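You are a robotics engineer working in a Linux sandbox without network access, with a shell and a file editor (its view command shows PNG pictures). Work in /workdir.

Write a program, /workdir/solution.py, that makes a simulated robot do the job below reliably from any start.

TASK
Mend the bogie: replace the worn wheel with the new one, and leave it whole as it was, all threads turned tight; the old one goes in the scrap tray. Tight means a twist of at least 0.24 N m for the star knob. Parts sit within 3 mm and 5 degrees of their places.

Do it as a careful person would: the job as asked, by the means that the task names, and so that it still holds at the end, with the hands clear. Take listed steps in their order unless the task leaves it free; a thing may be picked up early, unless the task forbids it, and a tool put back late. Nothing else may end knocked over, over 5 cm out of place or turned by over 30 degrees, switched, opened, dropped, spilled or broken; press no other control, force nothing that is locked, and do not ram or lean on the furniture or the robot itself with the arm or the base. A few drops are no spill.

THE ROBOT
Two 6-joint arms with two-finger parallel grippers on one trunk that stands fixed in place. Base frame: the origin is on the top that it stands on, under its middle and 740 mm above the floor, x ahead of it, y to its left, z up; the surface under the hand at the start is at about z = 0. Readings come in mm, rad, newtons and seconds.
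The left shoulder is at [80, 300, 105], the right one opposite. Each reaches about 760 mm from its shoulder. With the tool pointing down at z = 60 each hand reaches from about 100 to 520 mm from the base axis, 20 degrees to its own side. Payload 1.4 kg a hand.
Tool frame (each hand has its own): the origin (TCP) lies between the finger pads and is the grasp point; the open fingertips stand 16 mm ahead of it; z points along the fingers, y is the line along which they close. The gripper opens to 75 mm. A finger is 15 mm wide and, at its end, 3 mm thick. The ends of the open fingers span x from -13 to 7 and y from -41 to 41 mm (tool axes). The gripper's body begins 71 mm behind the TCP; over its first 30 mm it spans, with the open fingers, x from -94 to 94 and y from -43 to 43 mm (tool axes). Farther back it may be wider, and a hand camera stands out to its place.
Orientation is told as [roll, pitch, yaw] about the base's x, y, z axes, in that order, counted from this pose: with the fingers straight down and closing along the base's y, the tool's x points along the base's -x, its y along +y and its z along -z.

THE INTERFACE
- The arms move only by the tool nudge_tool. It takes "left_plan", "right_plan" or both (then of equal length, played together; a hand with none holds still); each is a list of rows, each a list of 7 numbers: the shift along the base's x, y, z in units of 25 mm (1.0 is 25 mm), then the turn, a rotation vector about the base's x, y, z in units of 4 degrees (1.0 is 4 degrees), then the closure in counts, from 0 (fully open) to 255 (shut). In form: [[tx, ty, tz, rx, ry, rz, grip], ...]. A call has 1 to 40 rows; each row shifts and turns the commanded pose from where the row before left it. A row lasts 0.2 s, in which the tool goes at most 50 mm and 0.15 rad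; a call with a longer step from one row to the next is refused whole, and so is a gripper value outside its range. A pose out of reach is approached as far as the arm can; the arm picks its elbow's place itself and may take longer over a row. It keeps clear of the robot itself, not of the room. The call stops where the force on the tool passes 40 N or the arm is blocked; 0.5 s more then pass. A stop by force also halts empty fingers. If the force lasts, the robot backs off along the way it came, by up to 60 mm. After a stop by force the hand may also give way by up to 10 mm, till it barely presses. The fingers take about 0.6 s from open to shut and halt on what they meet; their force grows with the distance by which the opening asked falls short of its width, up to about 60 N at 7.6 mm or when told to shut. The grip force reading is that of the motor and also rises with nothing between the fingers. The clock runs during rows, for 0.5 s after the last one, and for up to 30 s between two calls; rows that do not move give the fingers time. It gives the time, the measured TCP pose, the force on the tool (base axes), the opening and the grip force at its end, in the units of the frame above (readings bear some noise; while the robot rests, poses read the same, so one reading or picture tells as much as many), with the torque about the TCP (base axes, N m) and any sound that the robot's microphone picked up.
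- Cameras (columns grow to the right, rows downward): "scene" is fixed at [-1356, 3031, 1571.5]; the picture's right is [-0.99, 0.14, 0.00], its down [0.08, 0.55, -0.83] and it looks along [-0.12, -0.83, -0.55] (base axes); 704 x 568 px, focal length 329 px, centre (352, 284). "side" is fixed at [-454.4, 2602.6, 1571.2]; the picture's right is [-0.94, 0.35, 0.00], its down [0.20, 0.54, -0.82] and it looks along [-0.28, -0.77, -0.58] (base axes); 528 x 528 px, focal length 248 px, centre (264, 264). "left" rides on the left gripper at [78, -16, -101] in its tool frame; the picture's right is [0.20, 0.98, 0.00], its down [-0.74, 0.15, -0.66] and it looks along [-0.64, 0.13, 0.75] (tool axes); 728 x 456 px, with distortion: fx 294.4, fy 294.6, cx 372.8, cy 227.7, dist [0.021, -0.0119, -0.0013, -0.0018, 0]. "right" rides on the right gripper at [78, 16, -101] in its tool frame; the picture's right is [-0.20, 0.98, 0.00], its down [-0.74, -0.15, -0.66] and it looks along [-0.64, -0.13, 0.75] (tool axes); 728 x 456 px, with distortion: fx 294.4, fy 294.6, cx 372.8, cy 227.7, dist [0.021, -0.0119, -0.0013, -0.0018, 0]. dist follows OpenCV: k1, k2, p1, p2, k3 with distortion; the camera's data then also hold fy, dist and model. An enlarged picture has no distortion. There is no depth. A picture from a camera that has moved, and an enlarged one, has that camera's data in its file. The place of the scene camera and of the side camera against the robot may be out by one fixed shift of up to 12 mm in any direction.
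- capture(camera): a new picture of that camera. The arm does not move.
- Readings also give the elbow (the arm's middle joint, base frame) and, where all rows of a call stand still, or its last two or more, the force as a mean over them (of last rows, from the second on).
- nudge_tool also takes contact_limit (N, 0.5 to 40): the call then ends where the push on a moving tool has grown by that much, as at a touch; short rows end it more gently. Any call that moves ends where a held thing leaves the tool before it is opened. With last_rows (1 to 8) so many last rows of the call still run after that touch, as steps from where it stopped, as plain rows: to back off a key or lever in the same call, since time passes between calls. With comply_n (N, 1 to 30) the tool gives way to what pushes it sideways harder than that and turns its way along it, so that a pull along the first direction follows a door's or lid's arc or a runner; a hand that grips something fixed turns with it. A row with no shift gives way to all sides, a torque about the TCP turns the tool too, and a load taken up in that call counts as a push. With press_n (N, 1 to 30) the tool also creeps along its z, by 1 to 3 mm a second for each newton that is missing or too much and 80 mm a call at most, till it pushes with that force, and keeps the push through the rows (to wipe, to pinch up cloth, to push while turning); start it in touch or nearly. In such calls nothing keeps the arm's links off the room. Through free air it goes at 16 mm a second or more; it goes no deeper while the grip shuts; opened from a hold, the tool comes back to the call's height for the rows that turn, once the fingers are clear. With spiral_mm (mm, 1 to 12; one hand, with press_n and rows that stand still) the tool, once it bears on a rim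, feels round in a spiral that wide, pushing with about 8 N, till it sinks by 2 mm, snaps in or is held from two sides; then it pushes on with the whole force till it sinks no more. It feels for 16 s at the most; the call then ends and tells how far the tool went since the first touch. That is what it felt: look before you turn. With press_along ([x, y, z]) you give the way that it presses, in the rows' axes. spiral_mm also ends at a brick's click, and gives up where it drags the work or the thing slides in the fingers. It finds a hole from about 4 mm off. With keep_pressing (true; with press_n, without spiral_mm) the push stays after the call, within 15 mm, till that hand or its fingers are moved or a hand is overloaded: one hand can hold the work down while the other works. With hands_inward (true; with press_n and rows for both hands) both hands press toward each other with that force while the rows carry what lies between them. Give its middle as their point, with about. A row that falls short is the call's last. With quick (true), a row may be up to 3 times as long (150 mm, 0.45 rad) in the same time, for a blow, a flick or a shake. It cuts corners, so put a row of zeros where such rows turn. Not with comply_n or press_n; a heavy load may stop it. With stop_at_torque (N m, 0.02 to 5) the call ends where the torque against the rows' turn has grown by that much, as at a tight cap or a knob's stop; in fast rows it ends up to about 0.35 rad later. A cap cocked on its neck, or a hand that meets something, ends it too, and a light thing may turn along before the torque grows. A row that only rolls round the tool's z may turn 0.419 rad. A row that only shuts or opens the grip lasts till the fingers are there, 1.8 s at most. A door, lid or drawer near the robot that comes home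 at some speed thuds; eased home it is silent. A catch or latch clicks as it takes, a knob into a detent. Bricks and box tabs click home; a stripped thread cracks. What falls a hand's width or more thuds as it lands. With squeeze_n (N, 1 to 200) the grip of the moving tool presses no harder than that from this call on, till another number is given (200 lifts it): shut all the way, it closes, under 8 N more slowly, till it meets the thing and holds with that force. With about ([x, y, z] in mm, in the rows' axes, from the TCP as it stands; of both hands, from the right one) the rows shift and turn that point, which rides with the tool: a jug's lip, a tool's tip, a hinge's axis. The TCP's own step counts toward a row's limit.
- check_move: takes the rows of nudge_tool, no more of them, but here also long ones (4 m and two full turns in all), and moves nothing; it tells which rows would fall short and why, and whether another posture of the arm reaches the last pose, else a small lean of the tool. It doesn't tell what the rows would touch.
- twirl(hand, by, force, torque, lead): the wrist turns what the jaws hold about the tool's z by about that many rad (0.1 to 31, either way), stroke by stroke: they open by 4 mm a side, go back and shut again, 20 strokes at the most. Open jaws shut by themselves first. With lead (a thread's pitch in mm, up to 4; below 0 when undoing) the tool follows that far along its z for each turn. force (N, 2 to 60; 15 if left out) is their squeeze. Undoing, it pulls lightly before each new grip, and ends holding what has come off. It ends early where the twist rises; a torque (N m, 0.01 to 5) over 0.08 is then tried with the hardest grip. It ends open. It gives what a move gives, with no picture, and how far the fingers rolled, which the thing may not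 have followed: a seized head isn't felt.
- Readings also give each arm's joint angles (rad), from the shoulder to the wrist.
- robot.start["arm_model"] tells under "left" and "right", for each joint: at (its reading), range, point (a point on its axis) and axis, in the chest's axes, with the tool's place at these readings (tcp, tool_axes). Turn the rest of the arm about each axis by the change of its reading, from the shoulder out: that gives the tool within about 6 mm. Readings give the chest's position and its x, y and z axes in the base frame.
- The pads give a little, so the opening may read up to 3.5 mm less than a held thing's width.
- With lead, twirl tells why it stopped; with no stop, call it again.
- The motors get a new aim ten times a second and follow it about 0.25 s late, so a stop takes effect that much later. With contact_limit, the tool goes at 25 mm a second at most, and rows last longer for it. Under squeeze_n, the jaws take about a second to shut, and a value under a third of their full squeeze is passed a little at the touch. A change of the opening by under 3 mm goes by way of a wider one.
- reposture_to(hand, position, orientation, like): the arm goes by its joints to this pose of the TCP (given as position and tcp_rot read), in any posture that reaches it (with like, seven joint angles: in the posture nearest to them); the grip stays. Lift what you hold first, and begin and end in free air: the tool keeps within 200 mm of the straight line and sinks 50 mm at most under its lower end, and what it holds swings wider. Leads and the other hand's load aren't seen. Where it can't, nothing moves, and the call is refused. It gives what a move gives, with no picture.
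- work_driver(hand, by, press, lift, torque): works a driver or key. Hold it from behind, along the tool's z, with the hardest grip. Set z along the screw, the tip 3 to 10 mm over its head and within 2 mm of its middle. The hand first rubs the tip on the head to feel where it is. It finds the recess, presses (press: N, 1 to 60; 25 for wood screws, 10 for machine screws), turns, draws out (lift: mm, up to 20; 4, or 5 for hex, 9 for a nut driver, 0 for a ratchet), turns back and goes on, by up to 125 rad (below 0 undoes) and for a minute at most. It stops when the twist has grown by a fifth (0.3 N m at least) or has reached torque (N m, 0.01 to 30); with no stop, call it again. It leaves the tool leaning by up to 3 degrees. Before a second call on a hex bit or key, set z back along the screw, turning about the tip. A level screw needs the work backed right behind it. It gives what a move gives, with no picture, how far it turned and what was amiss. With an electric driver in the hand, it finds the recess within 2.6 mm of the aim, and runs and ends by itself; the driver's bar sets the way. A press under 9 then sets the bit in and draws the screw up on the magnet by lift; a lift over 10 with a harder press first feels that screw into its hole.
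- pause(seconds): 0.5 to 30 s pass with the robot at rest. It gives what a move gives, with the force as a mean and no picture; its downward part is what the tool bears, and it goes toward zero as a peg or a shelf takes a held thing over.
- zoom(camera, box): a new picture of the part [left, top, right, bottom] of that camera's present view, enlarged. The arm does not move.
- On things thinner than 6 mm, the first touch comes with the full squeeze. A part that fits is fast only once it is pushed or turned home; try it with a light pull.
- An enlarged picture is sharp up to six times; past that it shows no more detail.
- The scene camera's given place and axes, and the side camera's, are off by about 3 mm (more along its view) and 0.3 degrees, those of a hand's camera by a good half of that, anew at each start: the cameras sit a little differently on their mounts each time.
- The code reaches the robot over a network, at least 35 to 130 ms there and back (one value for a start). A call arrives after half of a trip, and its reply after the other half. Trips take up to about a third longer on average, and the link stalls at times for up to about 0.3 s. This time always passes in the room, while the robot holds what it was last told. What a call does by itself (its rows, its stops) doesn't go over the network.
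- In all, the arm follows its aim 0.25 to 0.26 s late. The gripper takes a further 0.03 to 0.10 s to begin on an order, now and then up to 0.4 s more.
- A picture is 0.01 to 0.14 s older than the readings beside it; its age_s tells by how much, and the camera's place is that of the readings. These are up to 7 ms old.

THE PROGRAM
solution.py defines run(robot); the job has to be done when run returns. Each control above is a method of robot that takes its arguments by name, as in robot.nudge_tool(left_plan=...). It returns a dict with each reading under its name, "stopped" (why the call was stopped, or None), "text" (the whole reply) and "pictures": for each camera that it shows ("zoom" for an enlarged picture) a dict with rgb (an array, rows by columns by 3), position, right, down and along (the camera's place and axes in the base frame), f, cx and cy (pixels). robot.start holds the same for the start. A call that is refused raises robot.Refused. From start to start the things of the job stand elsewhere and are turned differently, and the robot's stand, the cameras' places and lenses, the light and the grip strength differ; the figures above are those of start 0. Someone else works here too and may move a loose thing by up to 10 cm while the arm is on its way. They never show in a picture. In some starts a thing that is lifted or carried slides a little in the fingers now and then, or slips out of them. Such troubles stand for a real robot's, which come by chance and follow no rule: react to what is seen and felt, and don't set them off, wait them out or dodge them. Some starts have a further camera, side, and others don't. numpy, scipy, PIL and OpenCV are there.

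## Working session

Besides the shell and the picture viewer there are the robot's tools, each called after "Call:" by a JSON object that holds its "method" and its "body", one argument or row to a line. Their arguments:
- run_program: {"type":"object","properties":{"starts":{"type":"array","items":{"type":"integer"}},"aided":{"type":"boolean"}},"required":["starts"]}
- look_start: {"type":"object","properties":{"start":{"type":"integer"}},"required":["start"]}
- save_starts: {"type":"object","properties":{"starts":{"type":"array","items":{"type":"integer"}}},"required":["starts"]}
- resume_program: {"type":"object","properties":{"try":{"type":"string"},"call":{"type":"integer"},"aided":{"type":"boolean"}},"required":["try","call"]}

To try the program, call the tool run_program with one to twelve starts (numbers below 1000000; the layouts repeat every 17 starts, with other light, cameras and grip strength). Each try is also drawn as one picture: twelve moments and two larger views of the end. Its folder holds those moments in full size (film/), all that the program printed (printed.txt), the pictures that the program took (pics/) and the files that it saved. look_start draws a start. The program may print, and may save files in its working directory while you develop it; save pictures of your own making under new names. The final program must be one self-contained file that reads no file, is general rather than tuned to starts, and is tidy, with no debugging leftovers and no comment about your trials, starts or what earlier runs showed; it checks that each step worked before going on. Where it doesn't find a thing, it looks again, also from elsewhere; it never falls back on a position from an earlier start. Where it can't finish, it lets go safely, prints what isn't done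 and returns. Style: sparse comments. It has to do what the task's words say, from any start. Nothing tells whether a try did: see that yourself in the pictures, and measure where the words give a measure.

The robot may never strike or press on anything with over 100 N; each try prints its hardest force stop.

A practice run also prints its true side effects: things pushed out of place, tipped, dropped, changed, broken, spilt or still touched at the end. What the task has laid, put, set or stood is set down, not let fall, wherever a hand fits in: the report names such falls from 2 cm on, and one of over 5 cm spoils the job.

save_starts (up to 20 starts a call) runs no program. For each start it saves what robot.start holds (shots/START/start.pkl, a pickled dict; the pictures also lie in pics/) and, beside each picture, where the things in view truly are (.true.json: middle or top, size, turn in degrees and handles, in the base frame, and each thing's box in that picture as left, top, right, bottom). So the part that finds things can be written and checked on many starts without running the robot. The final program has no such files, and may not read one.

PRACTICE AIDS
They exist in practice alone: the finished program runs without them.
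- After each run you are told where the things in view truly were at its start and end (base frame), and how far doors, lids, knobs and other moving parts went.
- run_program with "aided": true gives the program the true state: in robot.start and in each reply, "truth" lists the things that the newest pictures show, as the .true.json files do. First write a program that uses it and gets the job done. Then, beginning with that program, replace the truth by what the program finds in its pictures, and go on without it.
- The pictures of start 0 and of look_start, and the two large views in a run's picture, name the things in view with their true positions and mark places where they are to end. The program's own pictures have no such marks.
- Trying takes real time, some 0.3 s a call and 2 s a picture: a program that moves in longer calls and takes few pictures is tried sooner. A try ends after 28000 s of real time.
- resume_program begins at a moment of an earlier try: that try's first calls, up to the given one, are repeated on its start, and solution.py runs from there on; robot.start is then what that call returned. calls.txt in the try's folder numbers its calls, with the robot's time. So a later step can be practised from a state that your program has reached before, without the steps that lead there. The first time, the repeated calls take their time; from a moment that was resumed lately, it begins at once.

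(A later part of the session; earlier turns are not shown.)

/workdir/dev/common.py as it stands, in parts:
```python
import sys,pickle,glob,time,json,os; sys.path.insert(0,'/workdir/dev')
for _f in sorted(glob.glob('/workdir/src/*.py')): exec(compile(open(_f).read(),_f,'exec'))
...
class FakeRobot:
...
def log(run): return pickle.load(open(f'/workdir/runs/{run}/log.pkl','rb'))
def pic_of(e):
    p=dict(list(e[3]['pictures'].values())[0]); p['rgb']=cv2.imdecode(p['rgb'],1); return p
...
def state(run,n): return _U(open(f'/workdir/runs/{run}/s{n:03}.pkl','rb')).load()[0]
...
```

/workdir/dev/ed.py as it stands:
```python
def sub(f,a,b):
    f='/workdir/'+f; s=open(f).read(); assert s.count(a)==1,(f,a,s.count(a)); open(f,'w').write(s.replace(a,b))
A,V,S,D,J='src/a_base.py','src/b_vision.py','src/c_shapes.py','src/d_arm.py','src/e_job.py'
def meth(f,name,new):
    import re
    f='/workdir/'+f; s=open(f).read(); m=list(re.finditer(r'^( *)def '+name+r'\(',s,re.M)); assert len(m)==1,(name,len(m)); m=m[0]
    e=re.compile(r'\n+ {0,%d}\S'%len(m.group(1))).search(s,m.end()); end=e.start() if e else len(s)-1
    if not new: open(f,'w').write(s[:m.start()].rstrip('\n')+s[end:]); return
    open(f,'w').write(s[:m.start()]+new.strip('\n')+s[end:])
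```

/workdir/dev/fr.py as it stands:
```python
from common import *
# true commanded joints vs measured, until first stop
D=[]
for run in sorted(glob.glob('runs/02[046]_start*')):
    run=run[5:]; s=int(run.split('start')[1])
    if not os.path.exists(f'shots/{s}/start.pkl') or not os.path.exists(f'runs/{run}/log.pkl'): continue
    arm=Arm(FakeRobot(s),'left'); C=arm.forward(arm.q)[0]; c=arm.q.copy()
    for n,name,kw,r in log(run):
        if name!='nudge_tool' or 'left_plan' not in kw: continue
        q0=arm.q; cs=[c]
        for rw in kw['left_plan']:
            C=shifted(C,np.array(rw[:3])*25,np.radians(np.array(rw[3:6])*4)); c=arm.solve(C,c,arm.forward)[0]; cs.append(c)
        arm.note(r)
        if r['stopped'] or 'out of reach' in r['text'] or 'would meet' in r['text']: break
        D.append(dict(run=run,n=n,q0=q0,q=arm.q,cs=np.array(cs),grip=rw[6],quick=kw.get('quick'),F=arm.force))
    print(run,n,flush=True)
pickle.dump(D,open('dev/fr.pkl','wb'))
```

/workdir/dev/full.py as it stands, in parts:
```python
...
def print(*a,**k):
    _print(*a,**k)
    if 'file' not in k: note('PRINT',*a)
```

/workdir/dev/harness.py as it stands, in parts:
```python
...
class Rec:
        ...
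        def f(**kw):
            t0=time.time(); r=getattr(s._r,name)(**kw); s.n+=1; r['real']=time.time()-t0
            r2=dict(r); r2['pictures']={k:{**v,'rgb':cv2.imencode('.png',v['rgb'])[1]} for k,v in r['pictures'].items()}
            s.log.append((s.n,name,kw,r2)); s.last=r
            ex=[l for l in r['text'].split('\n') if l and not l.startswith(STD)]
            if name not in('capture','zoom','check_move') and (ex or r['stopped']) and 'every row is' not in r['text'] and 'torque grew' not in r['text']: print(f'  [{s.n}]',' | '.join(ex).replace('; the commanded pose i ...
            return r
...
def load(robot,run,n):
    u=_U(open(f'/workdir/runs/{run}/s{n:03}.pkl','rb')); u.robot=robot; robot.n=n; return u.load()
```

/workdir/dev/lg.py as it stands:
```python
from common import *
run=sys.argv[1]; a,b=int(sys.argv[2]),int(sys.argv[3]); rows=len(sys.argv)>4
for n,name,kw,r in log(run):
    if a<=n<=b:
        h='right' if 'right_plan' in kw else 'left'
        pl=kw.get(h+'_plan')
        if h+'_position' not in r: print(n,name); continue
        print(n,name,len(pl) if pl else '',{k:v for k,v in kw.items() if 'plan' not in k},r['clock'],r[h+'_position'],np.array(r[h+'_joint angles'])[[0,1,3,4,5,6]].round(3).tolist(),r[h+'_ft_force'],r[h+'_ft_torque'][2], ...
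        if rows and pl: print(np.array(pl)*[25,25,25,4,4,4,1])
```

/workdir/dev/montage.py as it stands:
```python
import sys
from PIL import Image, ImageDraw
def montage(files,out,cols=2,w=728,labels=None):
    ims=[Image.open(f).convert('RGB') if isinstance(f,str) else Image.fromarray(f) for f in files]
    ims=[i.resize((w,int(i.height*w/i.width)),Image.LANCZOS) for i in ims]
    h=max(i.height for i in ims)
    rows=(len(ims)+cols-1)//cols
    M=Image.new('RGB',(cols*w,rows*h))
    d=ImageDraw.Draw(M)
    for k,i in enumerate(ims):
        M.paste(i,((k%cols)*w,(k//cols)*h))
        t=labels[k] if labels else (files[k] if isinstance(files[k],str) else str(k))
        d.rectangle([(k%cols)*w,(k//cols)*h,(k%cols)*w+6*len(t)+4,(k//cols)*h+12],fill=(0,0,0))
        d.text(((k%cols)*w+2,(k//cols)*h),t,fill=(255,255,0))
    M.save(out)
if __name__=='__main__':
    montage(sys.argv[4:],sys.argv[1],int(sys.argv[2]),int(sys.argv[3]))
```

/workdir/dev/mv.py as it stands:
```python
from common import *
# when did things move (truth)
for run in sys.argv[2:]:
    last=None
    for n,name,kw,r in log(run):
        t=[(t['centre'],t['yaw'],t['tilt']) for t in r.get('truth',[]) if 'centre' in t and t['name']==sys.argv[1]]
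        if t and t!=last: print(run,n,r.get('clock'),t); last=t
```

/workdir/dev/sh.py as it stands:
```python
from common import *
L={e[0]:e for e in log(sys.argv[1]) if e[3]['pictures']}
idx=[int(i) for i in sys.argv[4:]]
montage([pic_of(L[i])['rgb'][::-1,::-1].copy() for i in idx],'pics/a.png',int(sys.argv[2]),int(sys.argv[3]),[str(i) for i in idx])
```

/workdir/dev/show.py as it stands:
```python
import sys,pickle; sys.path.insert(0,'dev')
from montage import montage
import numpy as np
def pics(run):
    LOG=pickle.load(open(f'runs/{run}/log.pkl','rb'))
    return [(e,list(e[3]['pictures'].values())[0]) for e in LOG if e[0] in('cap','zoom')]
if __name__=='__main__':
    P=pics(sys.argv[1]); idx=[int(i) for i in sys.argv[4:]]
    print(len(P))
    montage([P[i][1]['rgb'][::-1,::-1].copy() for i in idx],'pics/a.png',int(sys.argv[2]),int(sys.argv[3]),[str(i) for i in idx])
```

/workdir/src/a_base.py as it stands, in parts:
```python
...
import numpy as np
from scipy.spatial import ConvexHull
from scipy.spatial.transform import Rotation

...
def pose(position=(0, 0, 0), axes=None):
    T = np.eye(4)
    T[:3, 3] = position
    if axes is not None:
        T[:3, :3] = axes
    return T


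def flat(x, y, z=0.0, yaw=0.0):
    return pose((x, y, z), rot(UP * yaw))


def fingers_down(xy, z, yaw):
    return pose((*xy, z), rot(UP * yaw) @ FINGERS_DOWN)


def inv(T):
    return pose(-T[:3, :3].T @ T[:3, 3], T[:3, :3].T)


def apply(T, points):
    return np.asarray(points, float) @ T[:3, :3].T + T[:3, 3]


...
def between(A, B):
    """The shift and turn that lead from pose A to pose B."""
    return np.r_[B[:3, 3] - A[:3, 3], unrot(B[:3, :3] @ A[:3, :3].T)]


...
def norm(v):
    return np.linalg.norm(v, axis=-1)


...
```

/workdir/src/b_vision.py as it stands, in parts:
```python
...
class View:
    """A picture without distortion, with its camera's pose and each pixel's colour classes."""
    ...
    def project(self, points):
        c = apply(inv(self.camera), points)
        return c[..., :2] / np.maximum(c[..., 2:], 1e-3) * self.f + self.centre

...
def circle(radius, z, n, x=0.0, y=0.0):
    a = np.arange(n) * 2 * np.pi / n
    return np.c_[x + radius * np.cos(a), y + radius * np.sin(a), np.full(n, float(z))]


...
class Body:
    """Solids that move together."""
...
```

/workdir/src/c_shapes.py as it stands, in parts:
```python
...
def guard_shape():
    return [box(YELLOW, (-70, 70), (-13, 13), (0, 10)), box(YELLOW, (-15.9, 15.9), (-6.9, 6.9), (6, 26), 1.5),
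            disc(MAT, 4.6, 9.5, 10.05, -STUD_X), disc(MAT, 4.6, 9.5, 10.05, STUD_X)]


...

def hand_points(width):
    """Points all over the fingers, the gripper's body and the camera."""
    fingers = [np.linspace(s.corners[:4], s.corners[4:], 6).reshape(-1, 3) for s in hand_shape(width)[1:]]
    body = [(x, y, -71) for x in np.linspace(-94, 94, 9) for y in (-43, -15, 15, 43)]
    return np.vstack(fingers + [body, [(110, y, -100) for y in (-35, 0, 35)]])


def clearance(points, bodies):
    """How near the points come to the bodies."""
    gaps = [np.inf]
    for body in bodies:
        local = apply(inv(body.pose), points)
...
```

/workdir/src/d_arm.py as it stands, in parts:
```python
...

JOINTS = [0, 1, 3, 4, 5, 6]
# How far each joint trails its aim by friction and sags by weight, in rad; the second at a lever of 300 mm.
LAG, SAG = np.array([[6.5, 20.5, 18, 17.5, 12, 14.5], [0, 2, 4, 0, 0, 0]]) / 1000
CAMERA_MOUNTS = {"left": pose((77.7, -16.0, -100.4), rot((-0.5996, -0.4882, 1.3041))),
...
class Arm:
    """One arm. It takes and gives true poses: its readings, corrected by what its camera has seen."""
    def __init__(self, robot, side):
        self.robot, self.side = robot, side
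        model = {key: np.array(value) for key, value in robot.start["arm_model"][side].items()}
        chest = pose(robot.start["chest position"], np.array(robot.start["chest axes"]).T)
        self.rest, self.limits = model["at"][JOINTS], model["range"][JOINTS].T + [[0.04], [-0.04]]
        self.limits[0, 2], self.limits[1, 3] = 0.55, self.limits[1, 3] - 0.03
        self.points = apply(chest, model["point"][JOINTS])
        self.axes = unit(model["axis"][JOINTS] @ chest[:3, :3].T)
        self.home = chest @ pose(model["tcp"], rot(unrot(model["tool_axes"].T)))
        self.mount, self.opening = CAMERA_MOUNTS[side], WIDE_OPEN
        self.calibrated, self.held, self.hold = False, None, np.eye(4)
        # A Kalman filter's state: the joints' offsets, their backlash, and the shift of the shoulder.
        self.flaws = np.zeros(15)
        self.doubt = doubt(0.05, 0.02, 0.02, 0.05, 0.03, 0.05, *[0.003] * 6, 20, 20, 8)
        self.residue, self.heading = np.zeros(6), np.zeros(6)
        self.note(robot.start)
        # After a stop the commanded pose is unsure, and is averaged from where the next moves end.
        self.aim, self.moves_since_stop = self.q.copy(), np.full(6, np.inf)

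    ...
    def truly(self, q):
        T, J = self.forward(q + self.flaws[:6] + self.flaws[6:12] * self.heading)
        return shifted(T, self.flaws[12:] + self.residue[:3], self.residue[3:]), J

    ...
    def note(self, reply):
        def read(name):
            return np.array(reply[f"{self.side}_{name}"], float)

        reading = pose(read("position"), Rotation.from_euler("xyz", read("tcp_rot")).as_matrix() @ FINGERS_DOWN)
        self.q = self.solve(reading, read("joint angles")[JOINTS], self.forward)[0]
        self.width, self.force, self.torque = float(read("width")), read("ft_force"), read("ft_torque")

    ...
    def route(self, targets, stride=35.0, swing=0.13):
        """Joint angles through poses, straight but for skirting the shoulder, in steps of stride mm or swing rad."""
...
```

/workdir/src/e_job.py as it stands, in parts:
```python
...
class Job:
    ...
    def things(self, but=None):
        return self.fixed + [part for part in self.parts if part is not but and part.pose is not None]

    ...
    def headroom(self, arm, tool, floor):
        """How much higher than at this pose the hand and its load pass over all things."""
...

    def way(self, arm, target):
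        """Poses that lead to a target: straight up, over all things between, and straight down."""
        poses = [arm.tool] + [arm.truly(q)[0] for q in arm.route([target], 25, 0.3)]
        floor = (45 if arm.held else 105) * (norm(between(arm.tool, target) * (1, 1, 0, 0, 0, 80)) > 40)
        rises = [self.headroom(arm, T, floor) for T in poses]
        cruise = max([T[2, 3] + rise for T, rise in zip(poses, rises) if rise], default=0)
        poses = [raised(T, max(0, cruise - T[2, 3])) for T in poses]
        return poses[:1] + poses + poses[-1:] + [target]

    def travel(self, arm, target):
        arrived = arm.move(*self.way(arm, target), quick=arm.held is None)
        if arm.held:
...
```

```bash
cd /workdir && export OMP_NUM_THREADS=1; grep -A14 'STEP fit the left' runs/027_start4/trace.txt | cut -c1-200; n=$(grep 'STEP fit the left' runs/027_start4/trace.txt | cut -d' ' -f1); python3 dev/lg.py 027_start4 $((n+4)) $((n+9)) r; grep -A14 'STEP fit the guard' runs/027_start5/trace.txt | cut -c1-200; python3 dev/mv.py 'wheel guard' 027_start5 | tail -12; python3 dev/lg.py 027_start5 190 197;  python3 dev/lg.py 027_start4 54 59 
```

```text
159 STEP fit the left knob
162 look l True 0.55 [-0.7  0.  -0.3  0.1 -0.  -0. ]
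162   confirm left knob True (0.8, 0.92, 3) [228.2 203.7   1.2] yaw 114.4 tilt 2.3 [([227.0, 202.0, 9.0], 115.0, 0)]
170 PRINT Trying again: the fingers don't get round the left knob.
172 look l True 0.88 [-0.3 -0.7  0.3 -0.1  0.  -0.1]
172   find left knob True (0.81, 0.95, 7) [228.4 203.6   1.4] yaw 114.3 tilt 2.4 [([227.0, 202.0, 9.0], 115.0, 0)]
175 look l True 0.52 [-0.   0.6 -0.2  0.1 -0.   0.2]
175   confirm left knob True (0.83, 0.95, 3) [228.1 203.7   1.4] yaw 114.8 tilt 2.5 [([227.0, 202.0, 9.0], 115.0, 0)]
180   settle True 2 [ 0.  -0.1 -1.8 -0.2  0.2 -0.1]
183   settle True 1 [-0.4 -0.6 -0.2 -0.1  0.7  0. ]
186   settle True 1 [-0.8 -0.8  0.7 -0.1 -0.   0. ]
187 PRINT Trying again: the fingers don't get round the left knob.
189 look l True 0.87 [ 0.3  0.4  0.2 -0.1 -0.  -0. ]
189   find left knob True (0.81, 0.95, 7) [228.3 203.6   1.1] yaw 114.5 tilt 2.7 [([227.0, 202.0, 9.0], 115.0, 0)]
192 look l False 0.49 [ 0.2 -0.3 -0.1  0.   0.  -0. ]
163 check_move
164 nudge_tool 5 {} 357.2 [222.8, 209.1, 29.4] [0.614, -0.087, 2.302, 0.949, 1.557, -0.508] [-1.8, 1.6, 8.4] -0.18 56.1 
[[  0.     0.     0.     0.     0.     0.    65.  ]
 [ -1.07  -0.73  -8.87  -0.13   0.05   1.92  65.  ]
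 [ -0.4    0.29 -14.83   0.    -0.     0.    65.  ]
 [ -0.17   0.12  -7.42   0.     0.    -0.    65.  ]
 [ -0.1    0.07  -2.45  -0.    -0.    -0.    65.  ]]
165 nudge_tool 2 {} 358.2 [227.4, 206.0, 43.2] [0.609, -0.105, 2.253, 0.997, 1.555, -0.506] [-0.9, -0.4, -2.0] -0.05 56.4 
[[ 3.03 -3.17 28.97 -1.51 -0.49  0.34 65.  ]
 [ 0.37 -0.63  3.14 -0.2  -0.03  0.28 65.  ]]
166 nudge_tool 6 {} 360.1 [225.0, 207.4, 29.8] [0.616, -0.087, 2.299, 0.941, 1.562, -0.508] [-3.0, 0.9, 11.1] -0.11 56.1 
[[ -1.13   2.54 -16.08   1.03   0.53  -1.09  65.  ]
 [ -0.41   0.3   -4.1    0.16   0.01  -0.22  65.  ]
 [ -0.41   0.3   -4.1    0.16   0.01  -0.22  65.  ]
 [ -0.39   0.34  -4.1    0.16   0.01  -0.21  65.  ]
 [ -0.19   0.43  -3.07   0.12   0.    -0.09  65.  ]
 [ -0.07   0.15  -1.02   0.04   0.    -0.03  65.  ]]
167 nudge_tool 2 {} 361.1 [226.4, 205.8, 42.4] [0.607, -0.103, 2.257, 0.993, 1.55, -0.506] [-0.3, -0.4, -2.6] -0.04 56.4 
[[ 2.88 -3.53 28.99 -1.85 -0.38  1.71 65.  ]
 [-0.03 -0.07  3.06 -0.05  0.03  0.21 65.  ]]
168 nudge_tool 6 {} 362.9 [225.5, 207.6, 30.0] [0.609, -0.086, 2.295, 0.944, 1.557, -0.508] [-4.2, -0.1, 11.3] -0.11 55.8 
[[ -1.58   2.91 -16.53   1.32   0.48  -0.98  65.  ]
 [  0.4    1.26  -3.89   0.32  -0.15  -0.16  65.  ]
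 [  0.26   1.06  -3.91   0.25  -0.1   -0.16  65.  ]
 [ -0.11   0.54  -3.98   0.07   0.02  -0.15  65.  ]
 [  0.01   0.44  -2.99   0.05   0.02  -0.23  65.  ]
 [ -0.03   0.14  -0.99   0.02   0.01  -0.04  65.  ]]
182 STEP fit the guard
185 look l False 0.5 [ 0.8 -0.3 -0.1 -0.5  0.   0.1]
185   confirm guard True (0.96, 0.99, 1) [189.3 -29.    2.2] yaw -90.4 tilt 0.2 [([191.0, -31.0, 13.0], -90.0, 0)]
189   settle True 2 [ 0.4  1.3 -1.4 -0.3  0.8 -0.2]
189   reach_down 3
192 look l True 0.62 [-0.5  0.  -0.2  0.   0.1  0. ]
192   confirm guard True (0.95, 1.0, 1) [189.7 -26.3  10.2] yaw -90.2 tilt 0.9 [([191.0, -28.0, 21.0], -90.0, 1)]
194 PRINT   [194] stopped in row 15 (left hand): the held thing left the tool
194 PRINT Trying again: the guard isn't in the fingers.
195 look l True 0.81 [ 1.   0.3  0.8 -0.2 -0.2  0.3]
195   find guard False (0.31, 0.63, 3) [261.3 146.2  64.4] yaw -89.7 tilt 0.3 []
197 look l True 0.81 [-0.9 -0.9 -0.3 -0.   0.2 -0.5]
197   find guard False (0.0, 0.23, 3) [261.3 146.2  64.4] yaw -89.7 tilt 0.3 []
199 look l True 0.8 [-0.2  0.2  0.2  0.3 -0.1  0.1]
199   find guard False (0.3, 0.41, 5) [261.3 146.2  64.4] yaw -89.7 tilt 0.3 []
027_start5 5 None [([259.0, 150.0, 65.0], -90.0, 0)]
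027_start5 86 246.9 [([259.0, 151.0, 65.0], -90.0, 0)]
027_start5 87 248.8 [([260.0, 150.0, 101.0], -90.0, 1)]
027_start5 89 None [([260.0, 150.0, 102.0], -90.0, 1)]
027_start5 90 256.4 [([191.0, -28.0, 22.0], -90.0, 1)]
027_start5 91 None [([192.0, -29.0, 22.0], -90.0, 1)]
027_start5 92 258.5 [([191.0, -31.0, 13.0], -90.0, 1)]
027_start5 93 260.9 [([191.0, -31.0, 13.0], -90.0, 0)]
027_start5 190 364.1 [([191.0, -29.0, 13.0], -90.0, 0)]
027_start5 191 365.3 [([191.0, -28.0, 21.0], -90.0, 1)]
027_start5 194 369.6 [([207.0, 84.0, 13.0], -98.0, 90)]
190 nudge_tool 2 {} 364.1 [187.6, -38.7, 33.3] [1.11, 0.421, 1.677, 0.998, 1.587, 1.087] [-0.2, -1.4, 0.0] 0.0 31.3 
191 nudge_tool 3 {} 365.3 [187.3, -37.0, 41.6] [1.108, 0.419, 1.646, 1.047, 1.587, 1.087] [-1.3, -0.1, -3.7] 0.04 31.3 
192 zoom
193 check_move
194 nudge_tool 17 {'quick': False} 369.6 [259.1, 142.1, 117.5] [0.586, 0.04, 1.81, 1.26, 1.587, 0.574] [-0.1, 0.1, -0.1] -0.07 0.0 stopped in row 15 (left hand): the held thing left the tool; the commanded pose is now the measured one
195 capture
196 nudge_tool 13 {'quick': True} 373.8 [255.8, 265.3, 233.4] [0.208, -0.408, 1.714, 1.395, 1.611, 0.003] [-1.1, -1.3, -2.9] 0.08 0.0 
197 capture
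54 nudge_tool 1 {} 170.2 [311.9, 201.7, 81.9] [0.501, -0.058, 2.049, 1.166, 1.539, -2.011] [-0.7, -1.0, -0.3] 0.05 46.8 
55 nudge_tool 16 {'quick': True} 174.2 [308.8, 196.2, 84.1] [0.241, -0.042, 2.028, 1.187, 1.567, 1.96] [-3.0, -1.1, -14.9] -0.11 32.7 
56 nudge_tool 18 {'quick': True} 175.7 [309.6, 196.0, 83.4] [0.243, -0.04, 2.03, 1.182, 1.567, 1.963] [0.4, -1.0, 0.2] -0.02 46.8 
57 nudge_tool 15 {} 176.5 [309.3, 197.7, 94.6] [0.241, -0.04, 1.984, 1.25, 1.569, 2.03] [-1.6, 0.1, -2.7] -0.04 46.8 
58 nudge_tool 34 {} 184.1 [311.6, 203.6, 91.3] [0.503, -0.065, 2.018, 1.203, 1.546, -1.97] [1.7, -2.0, 1.6] 0.04 46.8 
59 nudge_tool 2 {} 185.2 [311.3, 200.8, 84.8] [0.517, -0.061, 2.042, 1.175, 1.559, -2.004] [1.0, 0.4, 1.9] 0.05 46.8 
```

```bash
cd /workdir && export OMP_NUM_THREADS=1; cat > dev/t17.py <<'E'
from common import *
for run,key,lo in (('027_start4',1,159),('027_start2',0,None)):
    ns=sorted(int(f[-7:-4]) for f in glob.glob(f'/workdir/runs/{run}/s*.pkl')); job=state(run,ns[-1]); arm=job.arm
    for n,name,kw,r in log(run):
        if n>ns[-1] and name=='nudge_tool' and r['left_ft_force'][2]>7 and n<ns[-1]+30:
            arm.note(r); T=arm.tool
            st=[apply(inv(T)@job.fixed[0].pose,(s*48,0,76.5)) for s in (-1,1)]
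            print(run,n,arm.force,arm.torque,'tool',T[:3,3],'knob in tool',apply(inv(T)@job.knobs[key].pose,(0,0,17)),'studs',*st,round(clearance(apply(T,hand_points(56)),job.things(job.knobs[key])),1))
E
python3 dev/t17.py; python3 dev/sh.py 027_start4 2 728 162 172; cp pics/a.png pics/b.png; ls runs/027_start5/o2* | head -20; grep -A40 '^199 ' runs/027_start5/trace.txt | cut -c1-180 | head -24
```

```text
027_start4 164 [-1.8  1.6  8.4] [-0.37 -0.76 -0.18] tool [225.48 207.46  30.63] knob in tool [-5.43  0.93 12.09] studs [-45.28  73.04 -46.55] [-131.61   31.06  -47.1 ] 16.3
027_start4 166 [-3.   0.9 11.1] [-0.5  -0.96 -0.11] tool [227.64 205.71  31.06] knob in tool [-2.84 -0.36 12.56] studs [-42.96  72.24 -45.29] [-129.37   30.42  -45.53] 15.7
027_start4 168 [-4.2 -0.1 11.3] [-0.53 -0.94 -0.11] tool [228.16 205.94  31.24] knob in tool [-2.81 -0.89 12.75] studs [-43.49  71.19 -45.36] [-129.61   28.78  -45.33] 14.7
027_start4 170 [-2.6  0.1 12.5] [-0.59 -1.11 -0.16] tool [228.08 207.15  31.36] knob in tool [-3.95 -1.41 12.86] studs [-44.86  70.74 -45.  ] [-130.81   27.98  -45.23] 14.3
027_start4 177 [-3.1 -0.1 12.1] [-0.61 -1.12 -0.06] tool [227.01 208.9   31.91] knob in tool [-6.14 -1.07 13.35] studs [-46.25  70.59 -45.67] [-132.28   27.99  -46.44] 14.4
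027_start4 181 [-3.   1.1 12.2] [-0.61 -1.16 -0.22] tool [228.16 206.14  31.14] knob in tool [-2.99 -0.99 12.65] studs [-43.81  71.01 -45.46] [-129.85   28.42  -45.43] 14.6
027_start4 184 [-2.5  2.3 12.2] [-0.62 -1.18 -0.17] tool [226.95 205.92  31.33] knob in tool [-3.39  0.17 12.82] studs [-43.87  72.29 -45.38] [-129.91   29.7   -45.95] 15.8
027_start4 187 [-4.8 -1.8 12.7] [-0.56 -1.13 -0.06] tool [228.46 206.25  31.24] knob in tool [-2.97 -1.29 12.75] studs [-43.59  70.74 -45.48] [-129.71   28.32  -45.5 ] 14.3
027_start2 219 [-0.6  1.4  7.6] [-0.53 -0.41 -0.09] tool [332.97 172.79  26.8 ] knob in tool [-7.79  0.1  10.37] studs [-141.41  -25.94  -49.37] [-54.38 -66.48 -49.51] 12.4
027_start2 225 [0.7 1.4 8.9] [-0.78 -0.52  0.08] tool [334.16 172.09  27.8 ] knob in tool [-6.46  0.26 11.34] studs [-139.81  -25.71  -49.05] [-52.83 -66.33 -48.71] 11.8
027_start2 227 [0.3 1.9 8.3] [-0.63 -0.42 -0.03] tool [334.07 172.28  27.4 ] knob in tool [-6.57  0.09 10.98] studs [-140.3   -25.57  -48.69] [-53.36 -66.28 -48.99] 11.9
027_start2 234 [0.8 1.4 8.4] [-0.69 -0.52  0.12] tool [333.16 172.49  27.81] knob in tool [-7.64  0.39 11.28] studs [-140.54  -25.3   -50.21] [-53.73 -66.26 -48.92] 12.0
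027_start2 236 [-0.8  1.6  7.1] [-0.52 -0.34  0.01] tool [334.66 171.48  27.79] knob in tool [-5.74  0.63 11.34] studs [-139.21  -25.52  -48.7 ] [-52.22 -66.14 -48.42] 11.3
027_start2 238 [-1.6  2.5  7.1] [-0.51 -0.39 -0.08] tool [336.06 170.98  27.89] knob in tool [-4.2   0.47 11.46] studs [-138.02  -25.18  -48.02] [-51.12 -65.98 -48.33] 10.8
027_start2 240 [1.  1.3 8. ] [-0.59 -0.44 -0.08] tool [335.26 171.58  27.9 ] knob in tool [-5.21  0.24 11.46] studs [-138.87  -25.16  -48.47] [-52.01 -66.04 -48.6 ] 11.2
runs/027_start5/o201.jpg
runs/027_start5/o203.jpg
runs/027_start5/o205.jpg
runs/027_start5/o207.jpg
runs/027_start5/o209.jpg
runs/027_start5/o211.jpg
runs/027_start5/o213.jpg
runs/027_start5/o215.jpg
runs/027_start5/o217.jpg
runs/027_start5/o221.jpg
runs/027_start5/o223.jpg
runs/027_start5/o225.jpg
runs/027_start5/o227.jpg
runs/027_start5/o228.jpg
runs/027_start5/o230.jpg
runs/027_start5/o232.jpg
runs/027_start5/o234.jpg
runs/027_start5/o236.jpg
runs/027_start5/o238.jpg
runs/027_start5/o240.jpg
199 look l True 0.8 [-0.2  0.2  0.2  0.3 -0.1  0.1]
199   find guard False (0.3, 0.41, 5) [261.3 146.2  64.4] yaw -89.7 tilt 0.3 []
201 look l True 0.72 [ 0.2  0.8 -0.6 -0.   0.1  0.2]
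201   find guard False (0.19, 0.28, 4) [261.3 146.2  64.4] yaw -89.7 tilt 0.3 []
203 look l False 0.0 [ 0.2 -0.2  0.1 -0.1 -0.1 -0.1]
203   find guard False (0.0, 0.0, 2) [261.3 146.2  64.4] yaw -89.7 tilt 0.3 []
205 look l True 0.82 [ 1.  -0.9  0.8 -0.4 -0.2  0.2]
205   find guard False (0.0, 0.0, 2) [261.3 146.2  64.4] yaw -89.7 tilt 0.3 []
207 look l True 0.77 [-0.8 -0.2  0.4  0.  -0.   0.1]
207   find guard False (0.29, 0.4, 4) [261.3 146.2  64.4] yaw -89.7 tilt 0.3 []
209 look l True 0.87 [-1.1 -0.5 -0.6  0.2  0.3 -0.3]
209   find guard False (0.26, 0.38, 6) [261.3 146.2  64.4] yaw -89.7 tilt 0.3 []
211 look l True 0.62 [ 0.6 -0.4 -1.   0.1  0.2 -0. ]
211   find guard False (0.43, 0.49, 4) [261.3 146.2  64.4] yaw -89.7 tilt 0.3 []
213 look l True 0.83 [ 0.4  0.7  1.1  0.1 -0.3  0. ]
213   find guard False (0.31, 0.53, 6) [261.3 146.2  64.4] yaw -89.7 tilt 0.3 []
215 look l True 0.81 [ 0.1  0.2 -0.4 -0.2 -0.1  0.2]
215   find guard False (0.33, 0.49, 4) [261.3 146.2  64.4] yaw -89.7 tilt 0.3 []
217 look l True 0.73 [ 0.5 -0.5 -0.1  0.1 -0.  -0.2]
217   find guard False (0.25, 0.42, 4) [261.3 146.2  64.4] yaw -89.7 tilt 0.3 []
223 look r True 0.85 [-7.4 14.8 -0.2  1.3 -1.5 -2.9]
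225 look r True 0.84 [ 0.1  1.3 -2.4  0.2 -0.3  0.8]
227 look r True 0.72 [ 0.1 -0.4  0.7  0.1 -0.  -0.2]
228 look r True 0.73 [-0.  -0.1  0.1 -0.   0.  -0. ]
```

View /workdir/pics/b.png

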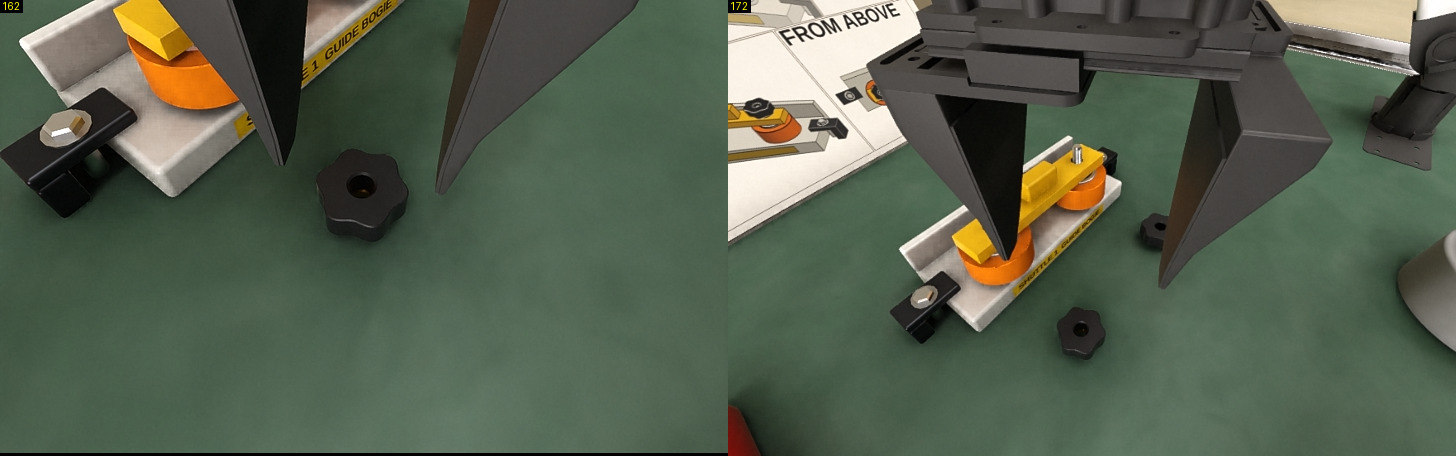

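```bash
cd /workdir && export OMP_NUM_THREADS=1; cat > dev/t18.py <<'E'
from common import *
L={e[0]:e for e in log('027_start5')}
job=state('027_start5',182); arm=job.arm; ims=[]
for n,w in ((5,75),(203,0)):
    v=View(pic_of(L[n])); v.camera=arm.mount
    im=cv2.resize((255*(v.rgb/255)**0.6).clip(0,255).astype('u1'),None,fx=2,fy=2,interpolation=cv2.INTER_CUBIC)
    for p in v.project(hand_points(w)): cv2.circle(im,tuple(int(x) for x in np.clip(2*p+.5,-1e4,1e4)),3,(255,0,0),-1)
    ims.append(im[::-1,::-1][:600].copy())
cv2.imwrite('pics/a.png',np.vstack(ims)[...,::-1])
E
python3 dev/t18.py
```

```text
(no output)
```

View /workdir/pics/a.png

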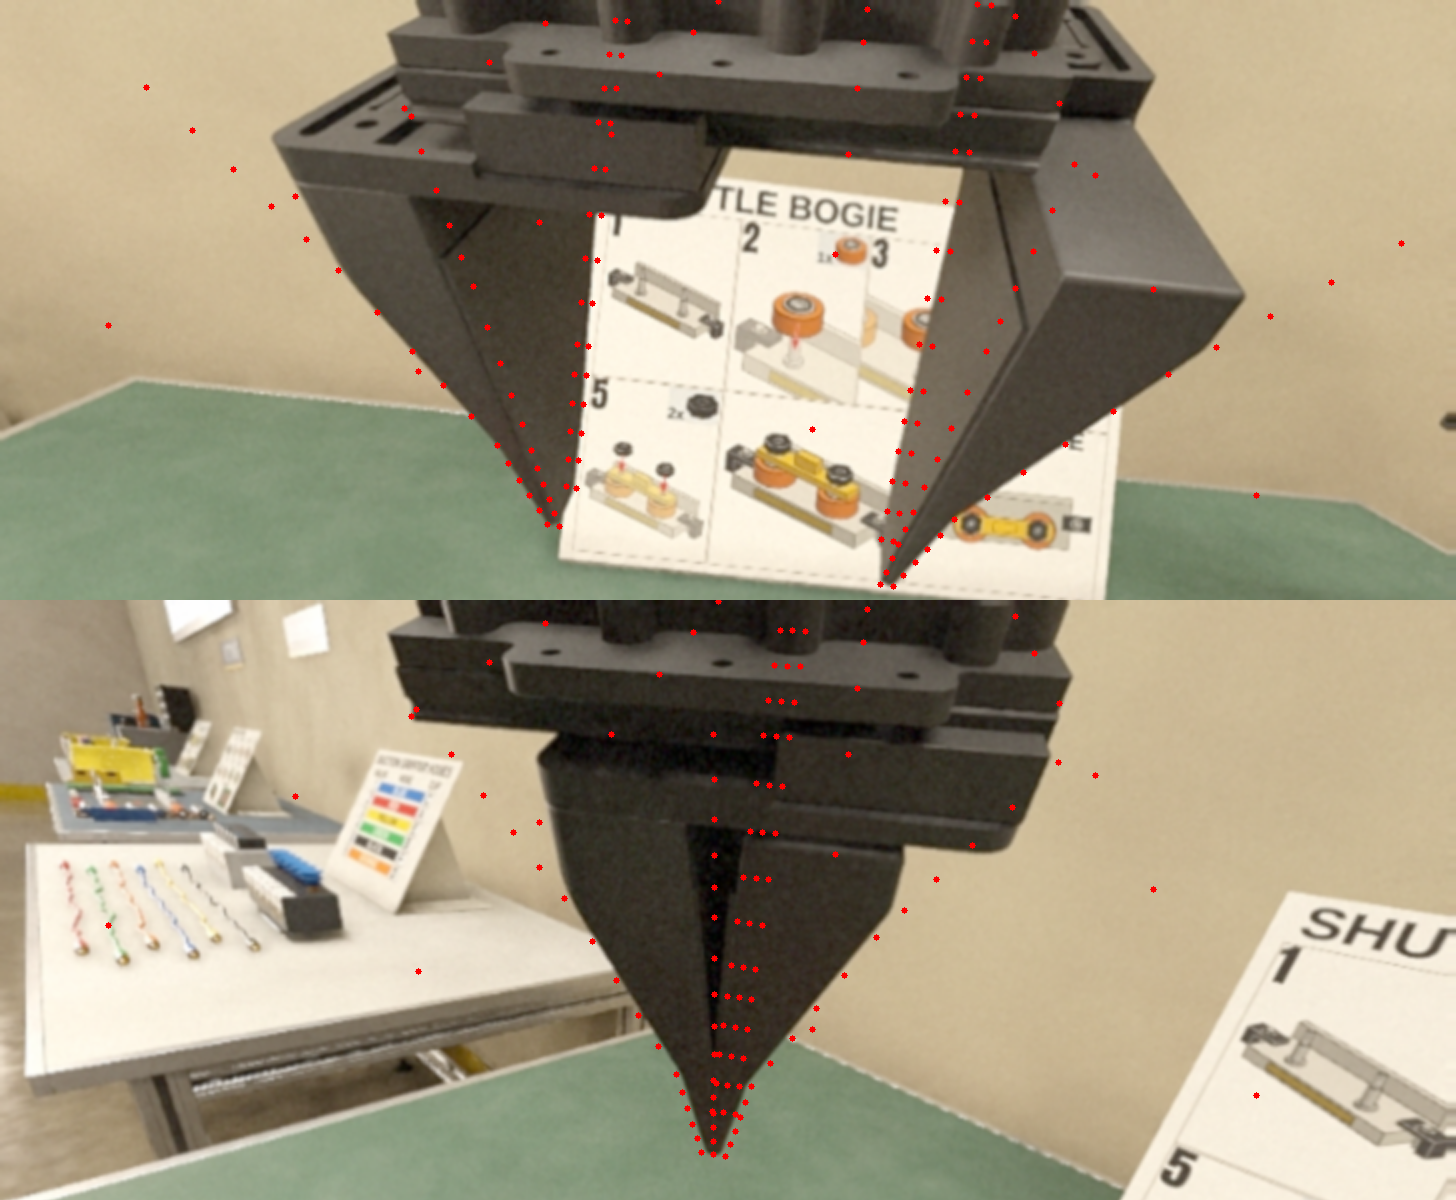

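```bash
cd /workdir && export OMP_NUM_THREADS=1; sed -i 's/02\[046\]_start/02[67]_start/' dev/fr.py && python3 dev/fr.py >/dev/null; cat > dev/t20.py <<'E'
from common import *
D=pickle.load(open('dev/fr.pkl','rb')); arm=Arm(FakeRobot(0),'left'); print(arm.limits)
import collections
for s in (1,-1):
  for g in (0,1):
    B=collections.defaultdict(list)
    for d in D:
        if s*d['cs'][-1,5]>1.9 and (d['grip']>250)==g: B[round(d['cs'][-1,5],2)].append(d['q'][5])
    print(s,g,[(float(k),round(float(np.mean(v)),3),len(v)) for k,v in sorted(B.items())])
for run in ('027_start0','027_start2','027_start4','027_start5'):
    import re
    E=np.array([[float(x) for x in re.findall(r'\[([^\]]*)\]',l)[2].split()] for l in open(f'runs/{run}/lag.txt')])
    print(run,len(E),np.percentile(norm(E[:,:2]),[50,80,90,95]),np.percentile(E[:,2],[5,20,50,80,95]), os.popen(f'grep -c "reach_down [4-9]" runs/{run}/trace.txt').read())
E
python3 dev/t20.py; grep 'reach_down\|eased' runs/027_start0/trace.txt
```

```text
[[-2.54 -1.5   0.55 -1.5   0.07 -2.02]
 [ 2.98  2.02  3.01  1.47  3.07  2.02]]
1 0 [(1.94, 1.952, 1), (1.95, 1.955, 2), (1.96, 1.956, 3), (1.97, 1.95, 13), (1.99, 1.978, 19)]
1 1 [(1.95, 1.949, 2), (1.96, 1.942, 8), (1.97, 1.949, 12), (1.98, 1.944, 21), (1.99, 1.963, 58), (2.0, 1.971, 22), (2.01, 1.985, 9)]
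-1 0 [(-2.05, -2.027, 2), (-2.04, -1.995, 2), (-2.03, -1.983, 9), (-2.02, -1.982, 5), (-2.01, -1.991, 9), (-2.0, -1.979, 28), (-1.99, -1.976, 26), (-1.98, -1.975, 37), (-1.97, -1.958, 43), (-1.96, -1.953, 10), (-1.95, -1.959, 3), (-1.94, -1.95, 2)]
-1 1 [(-2.0, -1.969, 2), (-1.99, -1.962, 8), (-1.98, -1.945, 8), (-1.96, -1.929, 9), (-1.95, -1.916, 1)]
027_start0 193 [1.2  2.14 2.84 4.13] [-3.18 -0.96 -0.2   0.26  1.88] 1

027_start2 183 [1.48 2.65 3.32 4.19] [-1.77 -0.2   1.7   6.2   6.8 ] 0

027_start4 136 [1.55 2.7  3.33 4.  ] [-2.02 -1.   -0.    6.1   7.7 ] 1

027_start5 202 [1.63 2.76 3.36 4.03] [-1.49 -0.7  -0.1   0.5   1.69] 0

43   reach_down 3
80   reach_down 9
84   reach_down 3
152   eased 9 [-0.1 -0.5 -6.3  0.7  1.6 -2.1] [-1.  -1.5  0.2]
180   eased 28 [-0.   0.6 -7.7  0.8  1.3 -1.3] [-0.8  0.  -0.9]
221   eased 28 [-0.2  0.1 -7.   0.9  2.1 -0.2] [-0.6 -1.3  0.4]
253   eased 19 [-0.7  0.2 -5.5 -2.   3.6  2.3] [-1.3 -0.2  0.6]
283   eased 17 [ 0.5 -0.3 -8.1  1.  -0.2  0.8] [-3.2 -4.2  1.7]
```

```bash
cd /workdir && export OMP_NUM_THREADS=1
cat > /tmp/e5.py <<'E'
import sys; sys.path.insert(0,'/workdir/dev')
from ed import *
sub(D,'''        self.rest, self.limits = model["at"][JOINTS], model["range"][JOINTS].T + [[0.04], [-0.04]]
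        self.limits[0, 2], self.limits[1, 3] = 0.55, self.limits[1, 3] - 0.03
''','''        self.rest, self.limits = model["at"][JOINTS], model["range"][JOINTS].T + MARGINS
''')
sub(D,'''JOINTS = [0, 1, 3, 4, 5, 6]
''','''JOINTS = [0, 1, 3, 4, 5, 6]
MARGINS = np.array([[0.04, 0.04, 0.5, 0.04, 0.04, 0.1], [-0.04, -0.04, -0.04, -0.07, -0.04, -0.1]])
''')
meth(S,'hand_points','''
def hand_points(width):
    """Points all over the fingers, the gripper's body and the camera."""
    points = [(x, y, z) for x, z in [(x, -71) for x in range(-94, 12, 15)] + [(40, -90), (70, -90), (96, -84), (112, -102)]
              for y in range(-42, 43, 14)]
    for z in (*np.arange(15.7, -25, -4), -37, -50, -64):
        back, thick = np.interp(z, (-64, -12, 15.7), (-94, -31, -6.5)), np.interp(z, (-50, -12, 15.7), (24, 8, 2.8))
        points += [(x, s * (width / 2 + t), z)
                   for x in np.linspace(back, 6.5, 2 + int(-back / 12)) for s in (-1, 1) for t in (0, thick)]
    return np.array(points)
''')
meth(J,'way','''
    def way(self, arm, target):
        """Poses that lead to a target over all things between. A load stays as low as it can."""
        poses = [arm.tool] + [arm.truly(q)[0] for q in arm.route([target], 20, 0.3)]
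        floor = (33 if arm.held else 105) * (norm(between(arm.tool, target) * (1, 1, 0, 0, 0, 80)) > 40)
        heights, rises = np.array([(T[2, 3], self.headroom(arm, T, floor)) for T in poses]).T
        needed = maximum_filter1d((heights + rises) * (rises > 0), 3)
        needed = np.minimum(np.maximum.accumulate(needed), np.maximum.accumulate(needed[::-1])[::-1])
        poses = list(map(raised, poses, np.maximum(needed - heights, 0)))
        return poses[:1] + poses + poses[-1:] + [target]
''')
sub(A,"from scipy.spatial import ConvexHull\n","from scipy.ndimage import maximum_filter1d\nfrom scipy.spatial import ConvexHull\n")
E
python3 - <<'E'
import pickle
print(pickle.load(open('/workdir/shots/0/start.pkl','rb'))['arm_model']['left']['range'])
E
python3 /tmp/e5.py; cat > dev/t21.py <<'E'
from common import *
g=Body(guard_shape()[1:2],flat(0,0,52)); print(len(hand_points(47)))
for z in (62,66):
  print([round(clearance(apply(fingers_down((48,0),z+22,np.radians(a))@pose((2,0,0)),hand_points(47)),[g]),1) for a in range(0,190,10)])
job=state('027_start5',182); t0=time.time(); P=hand_points(47)
for i in range(20): clearance(P,job.things())
print((time.time()-t0)/20)
E
python3 dev/t21.py | sed 's/np.float64//g'
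```

```text
[[-2.58309, 3.01942], [-1.53589, 2.05949], [0.0, 0.0], [0.03491, 3.05433], [-1.53589, 1.53589], [0.03491, 3.10669], [-2.05949, 2.05949]]
340
[(23.6), (19.0), (15.1), (11.6), (8.4), (4.9), (3.1), (2.4), (2.5), (3.5), (2.7), (2.0), (2.2), (2.3), (5.3), (6.3), (8.8), (12.4), (16.6)]
[(23.6), (19.0), (15.1), (11.6), (8.4), (5.3), (3.8), (3.1), (3.2), (4.3), (2.7), (2.3), (2.3), (3.4), (6.3), (7.3), (10.0), (13.0), (16.6)]
0.001148998737335205
```

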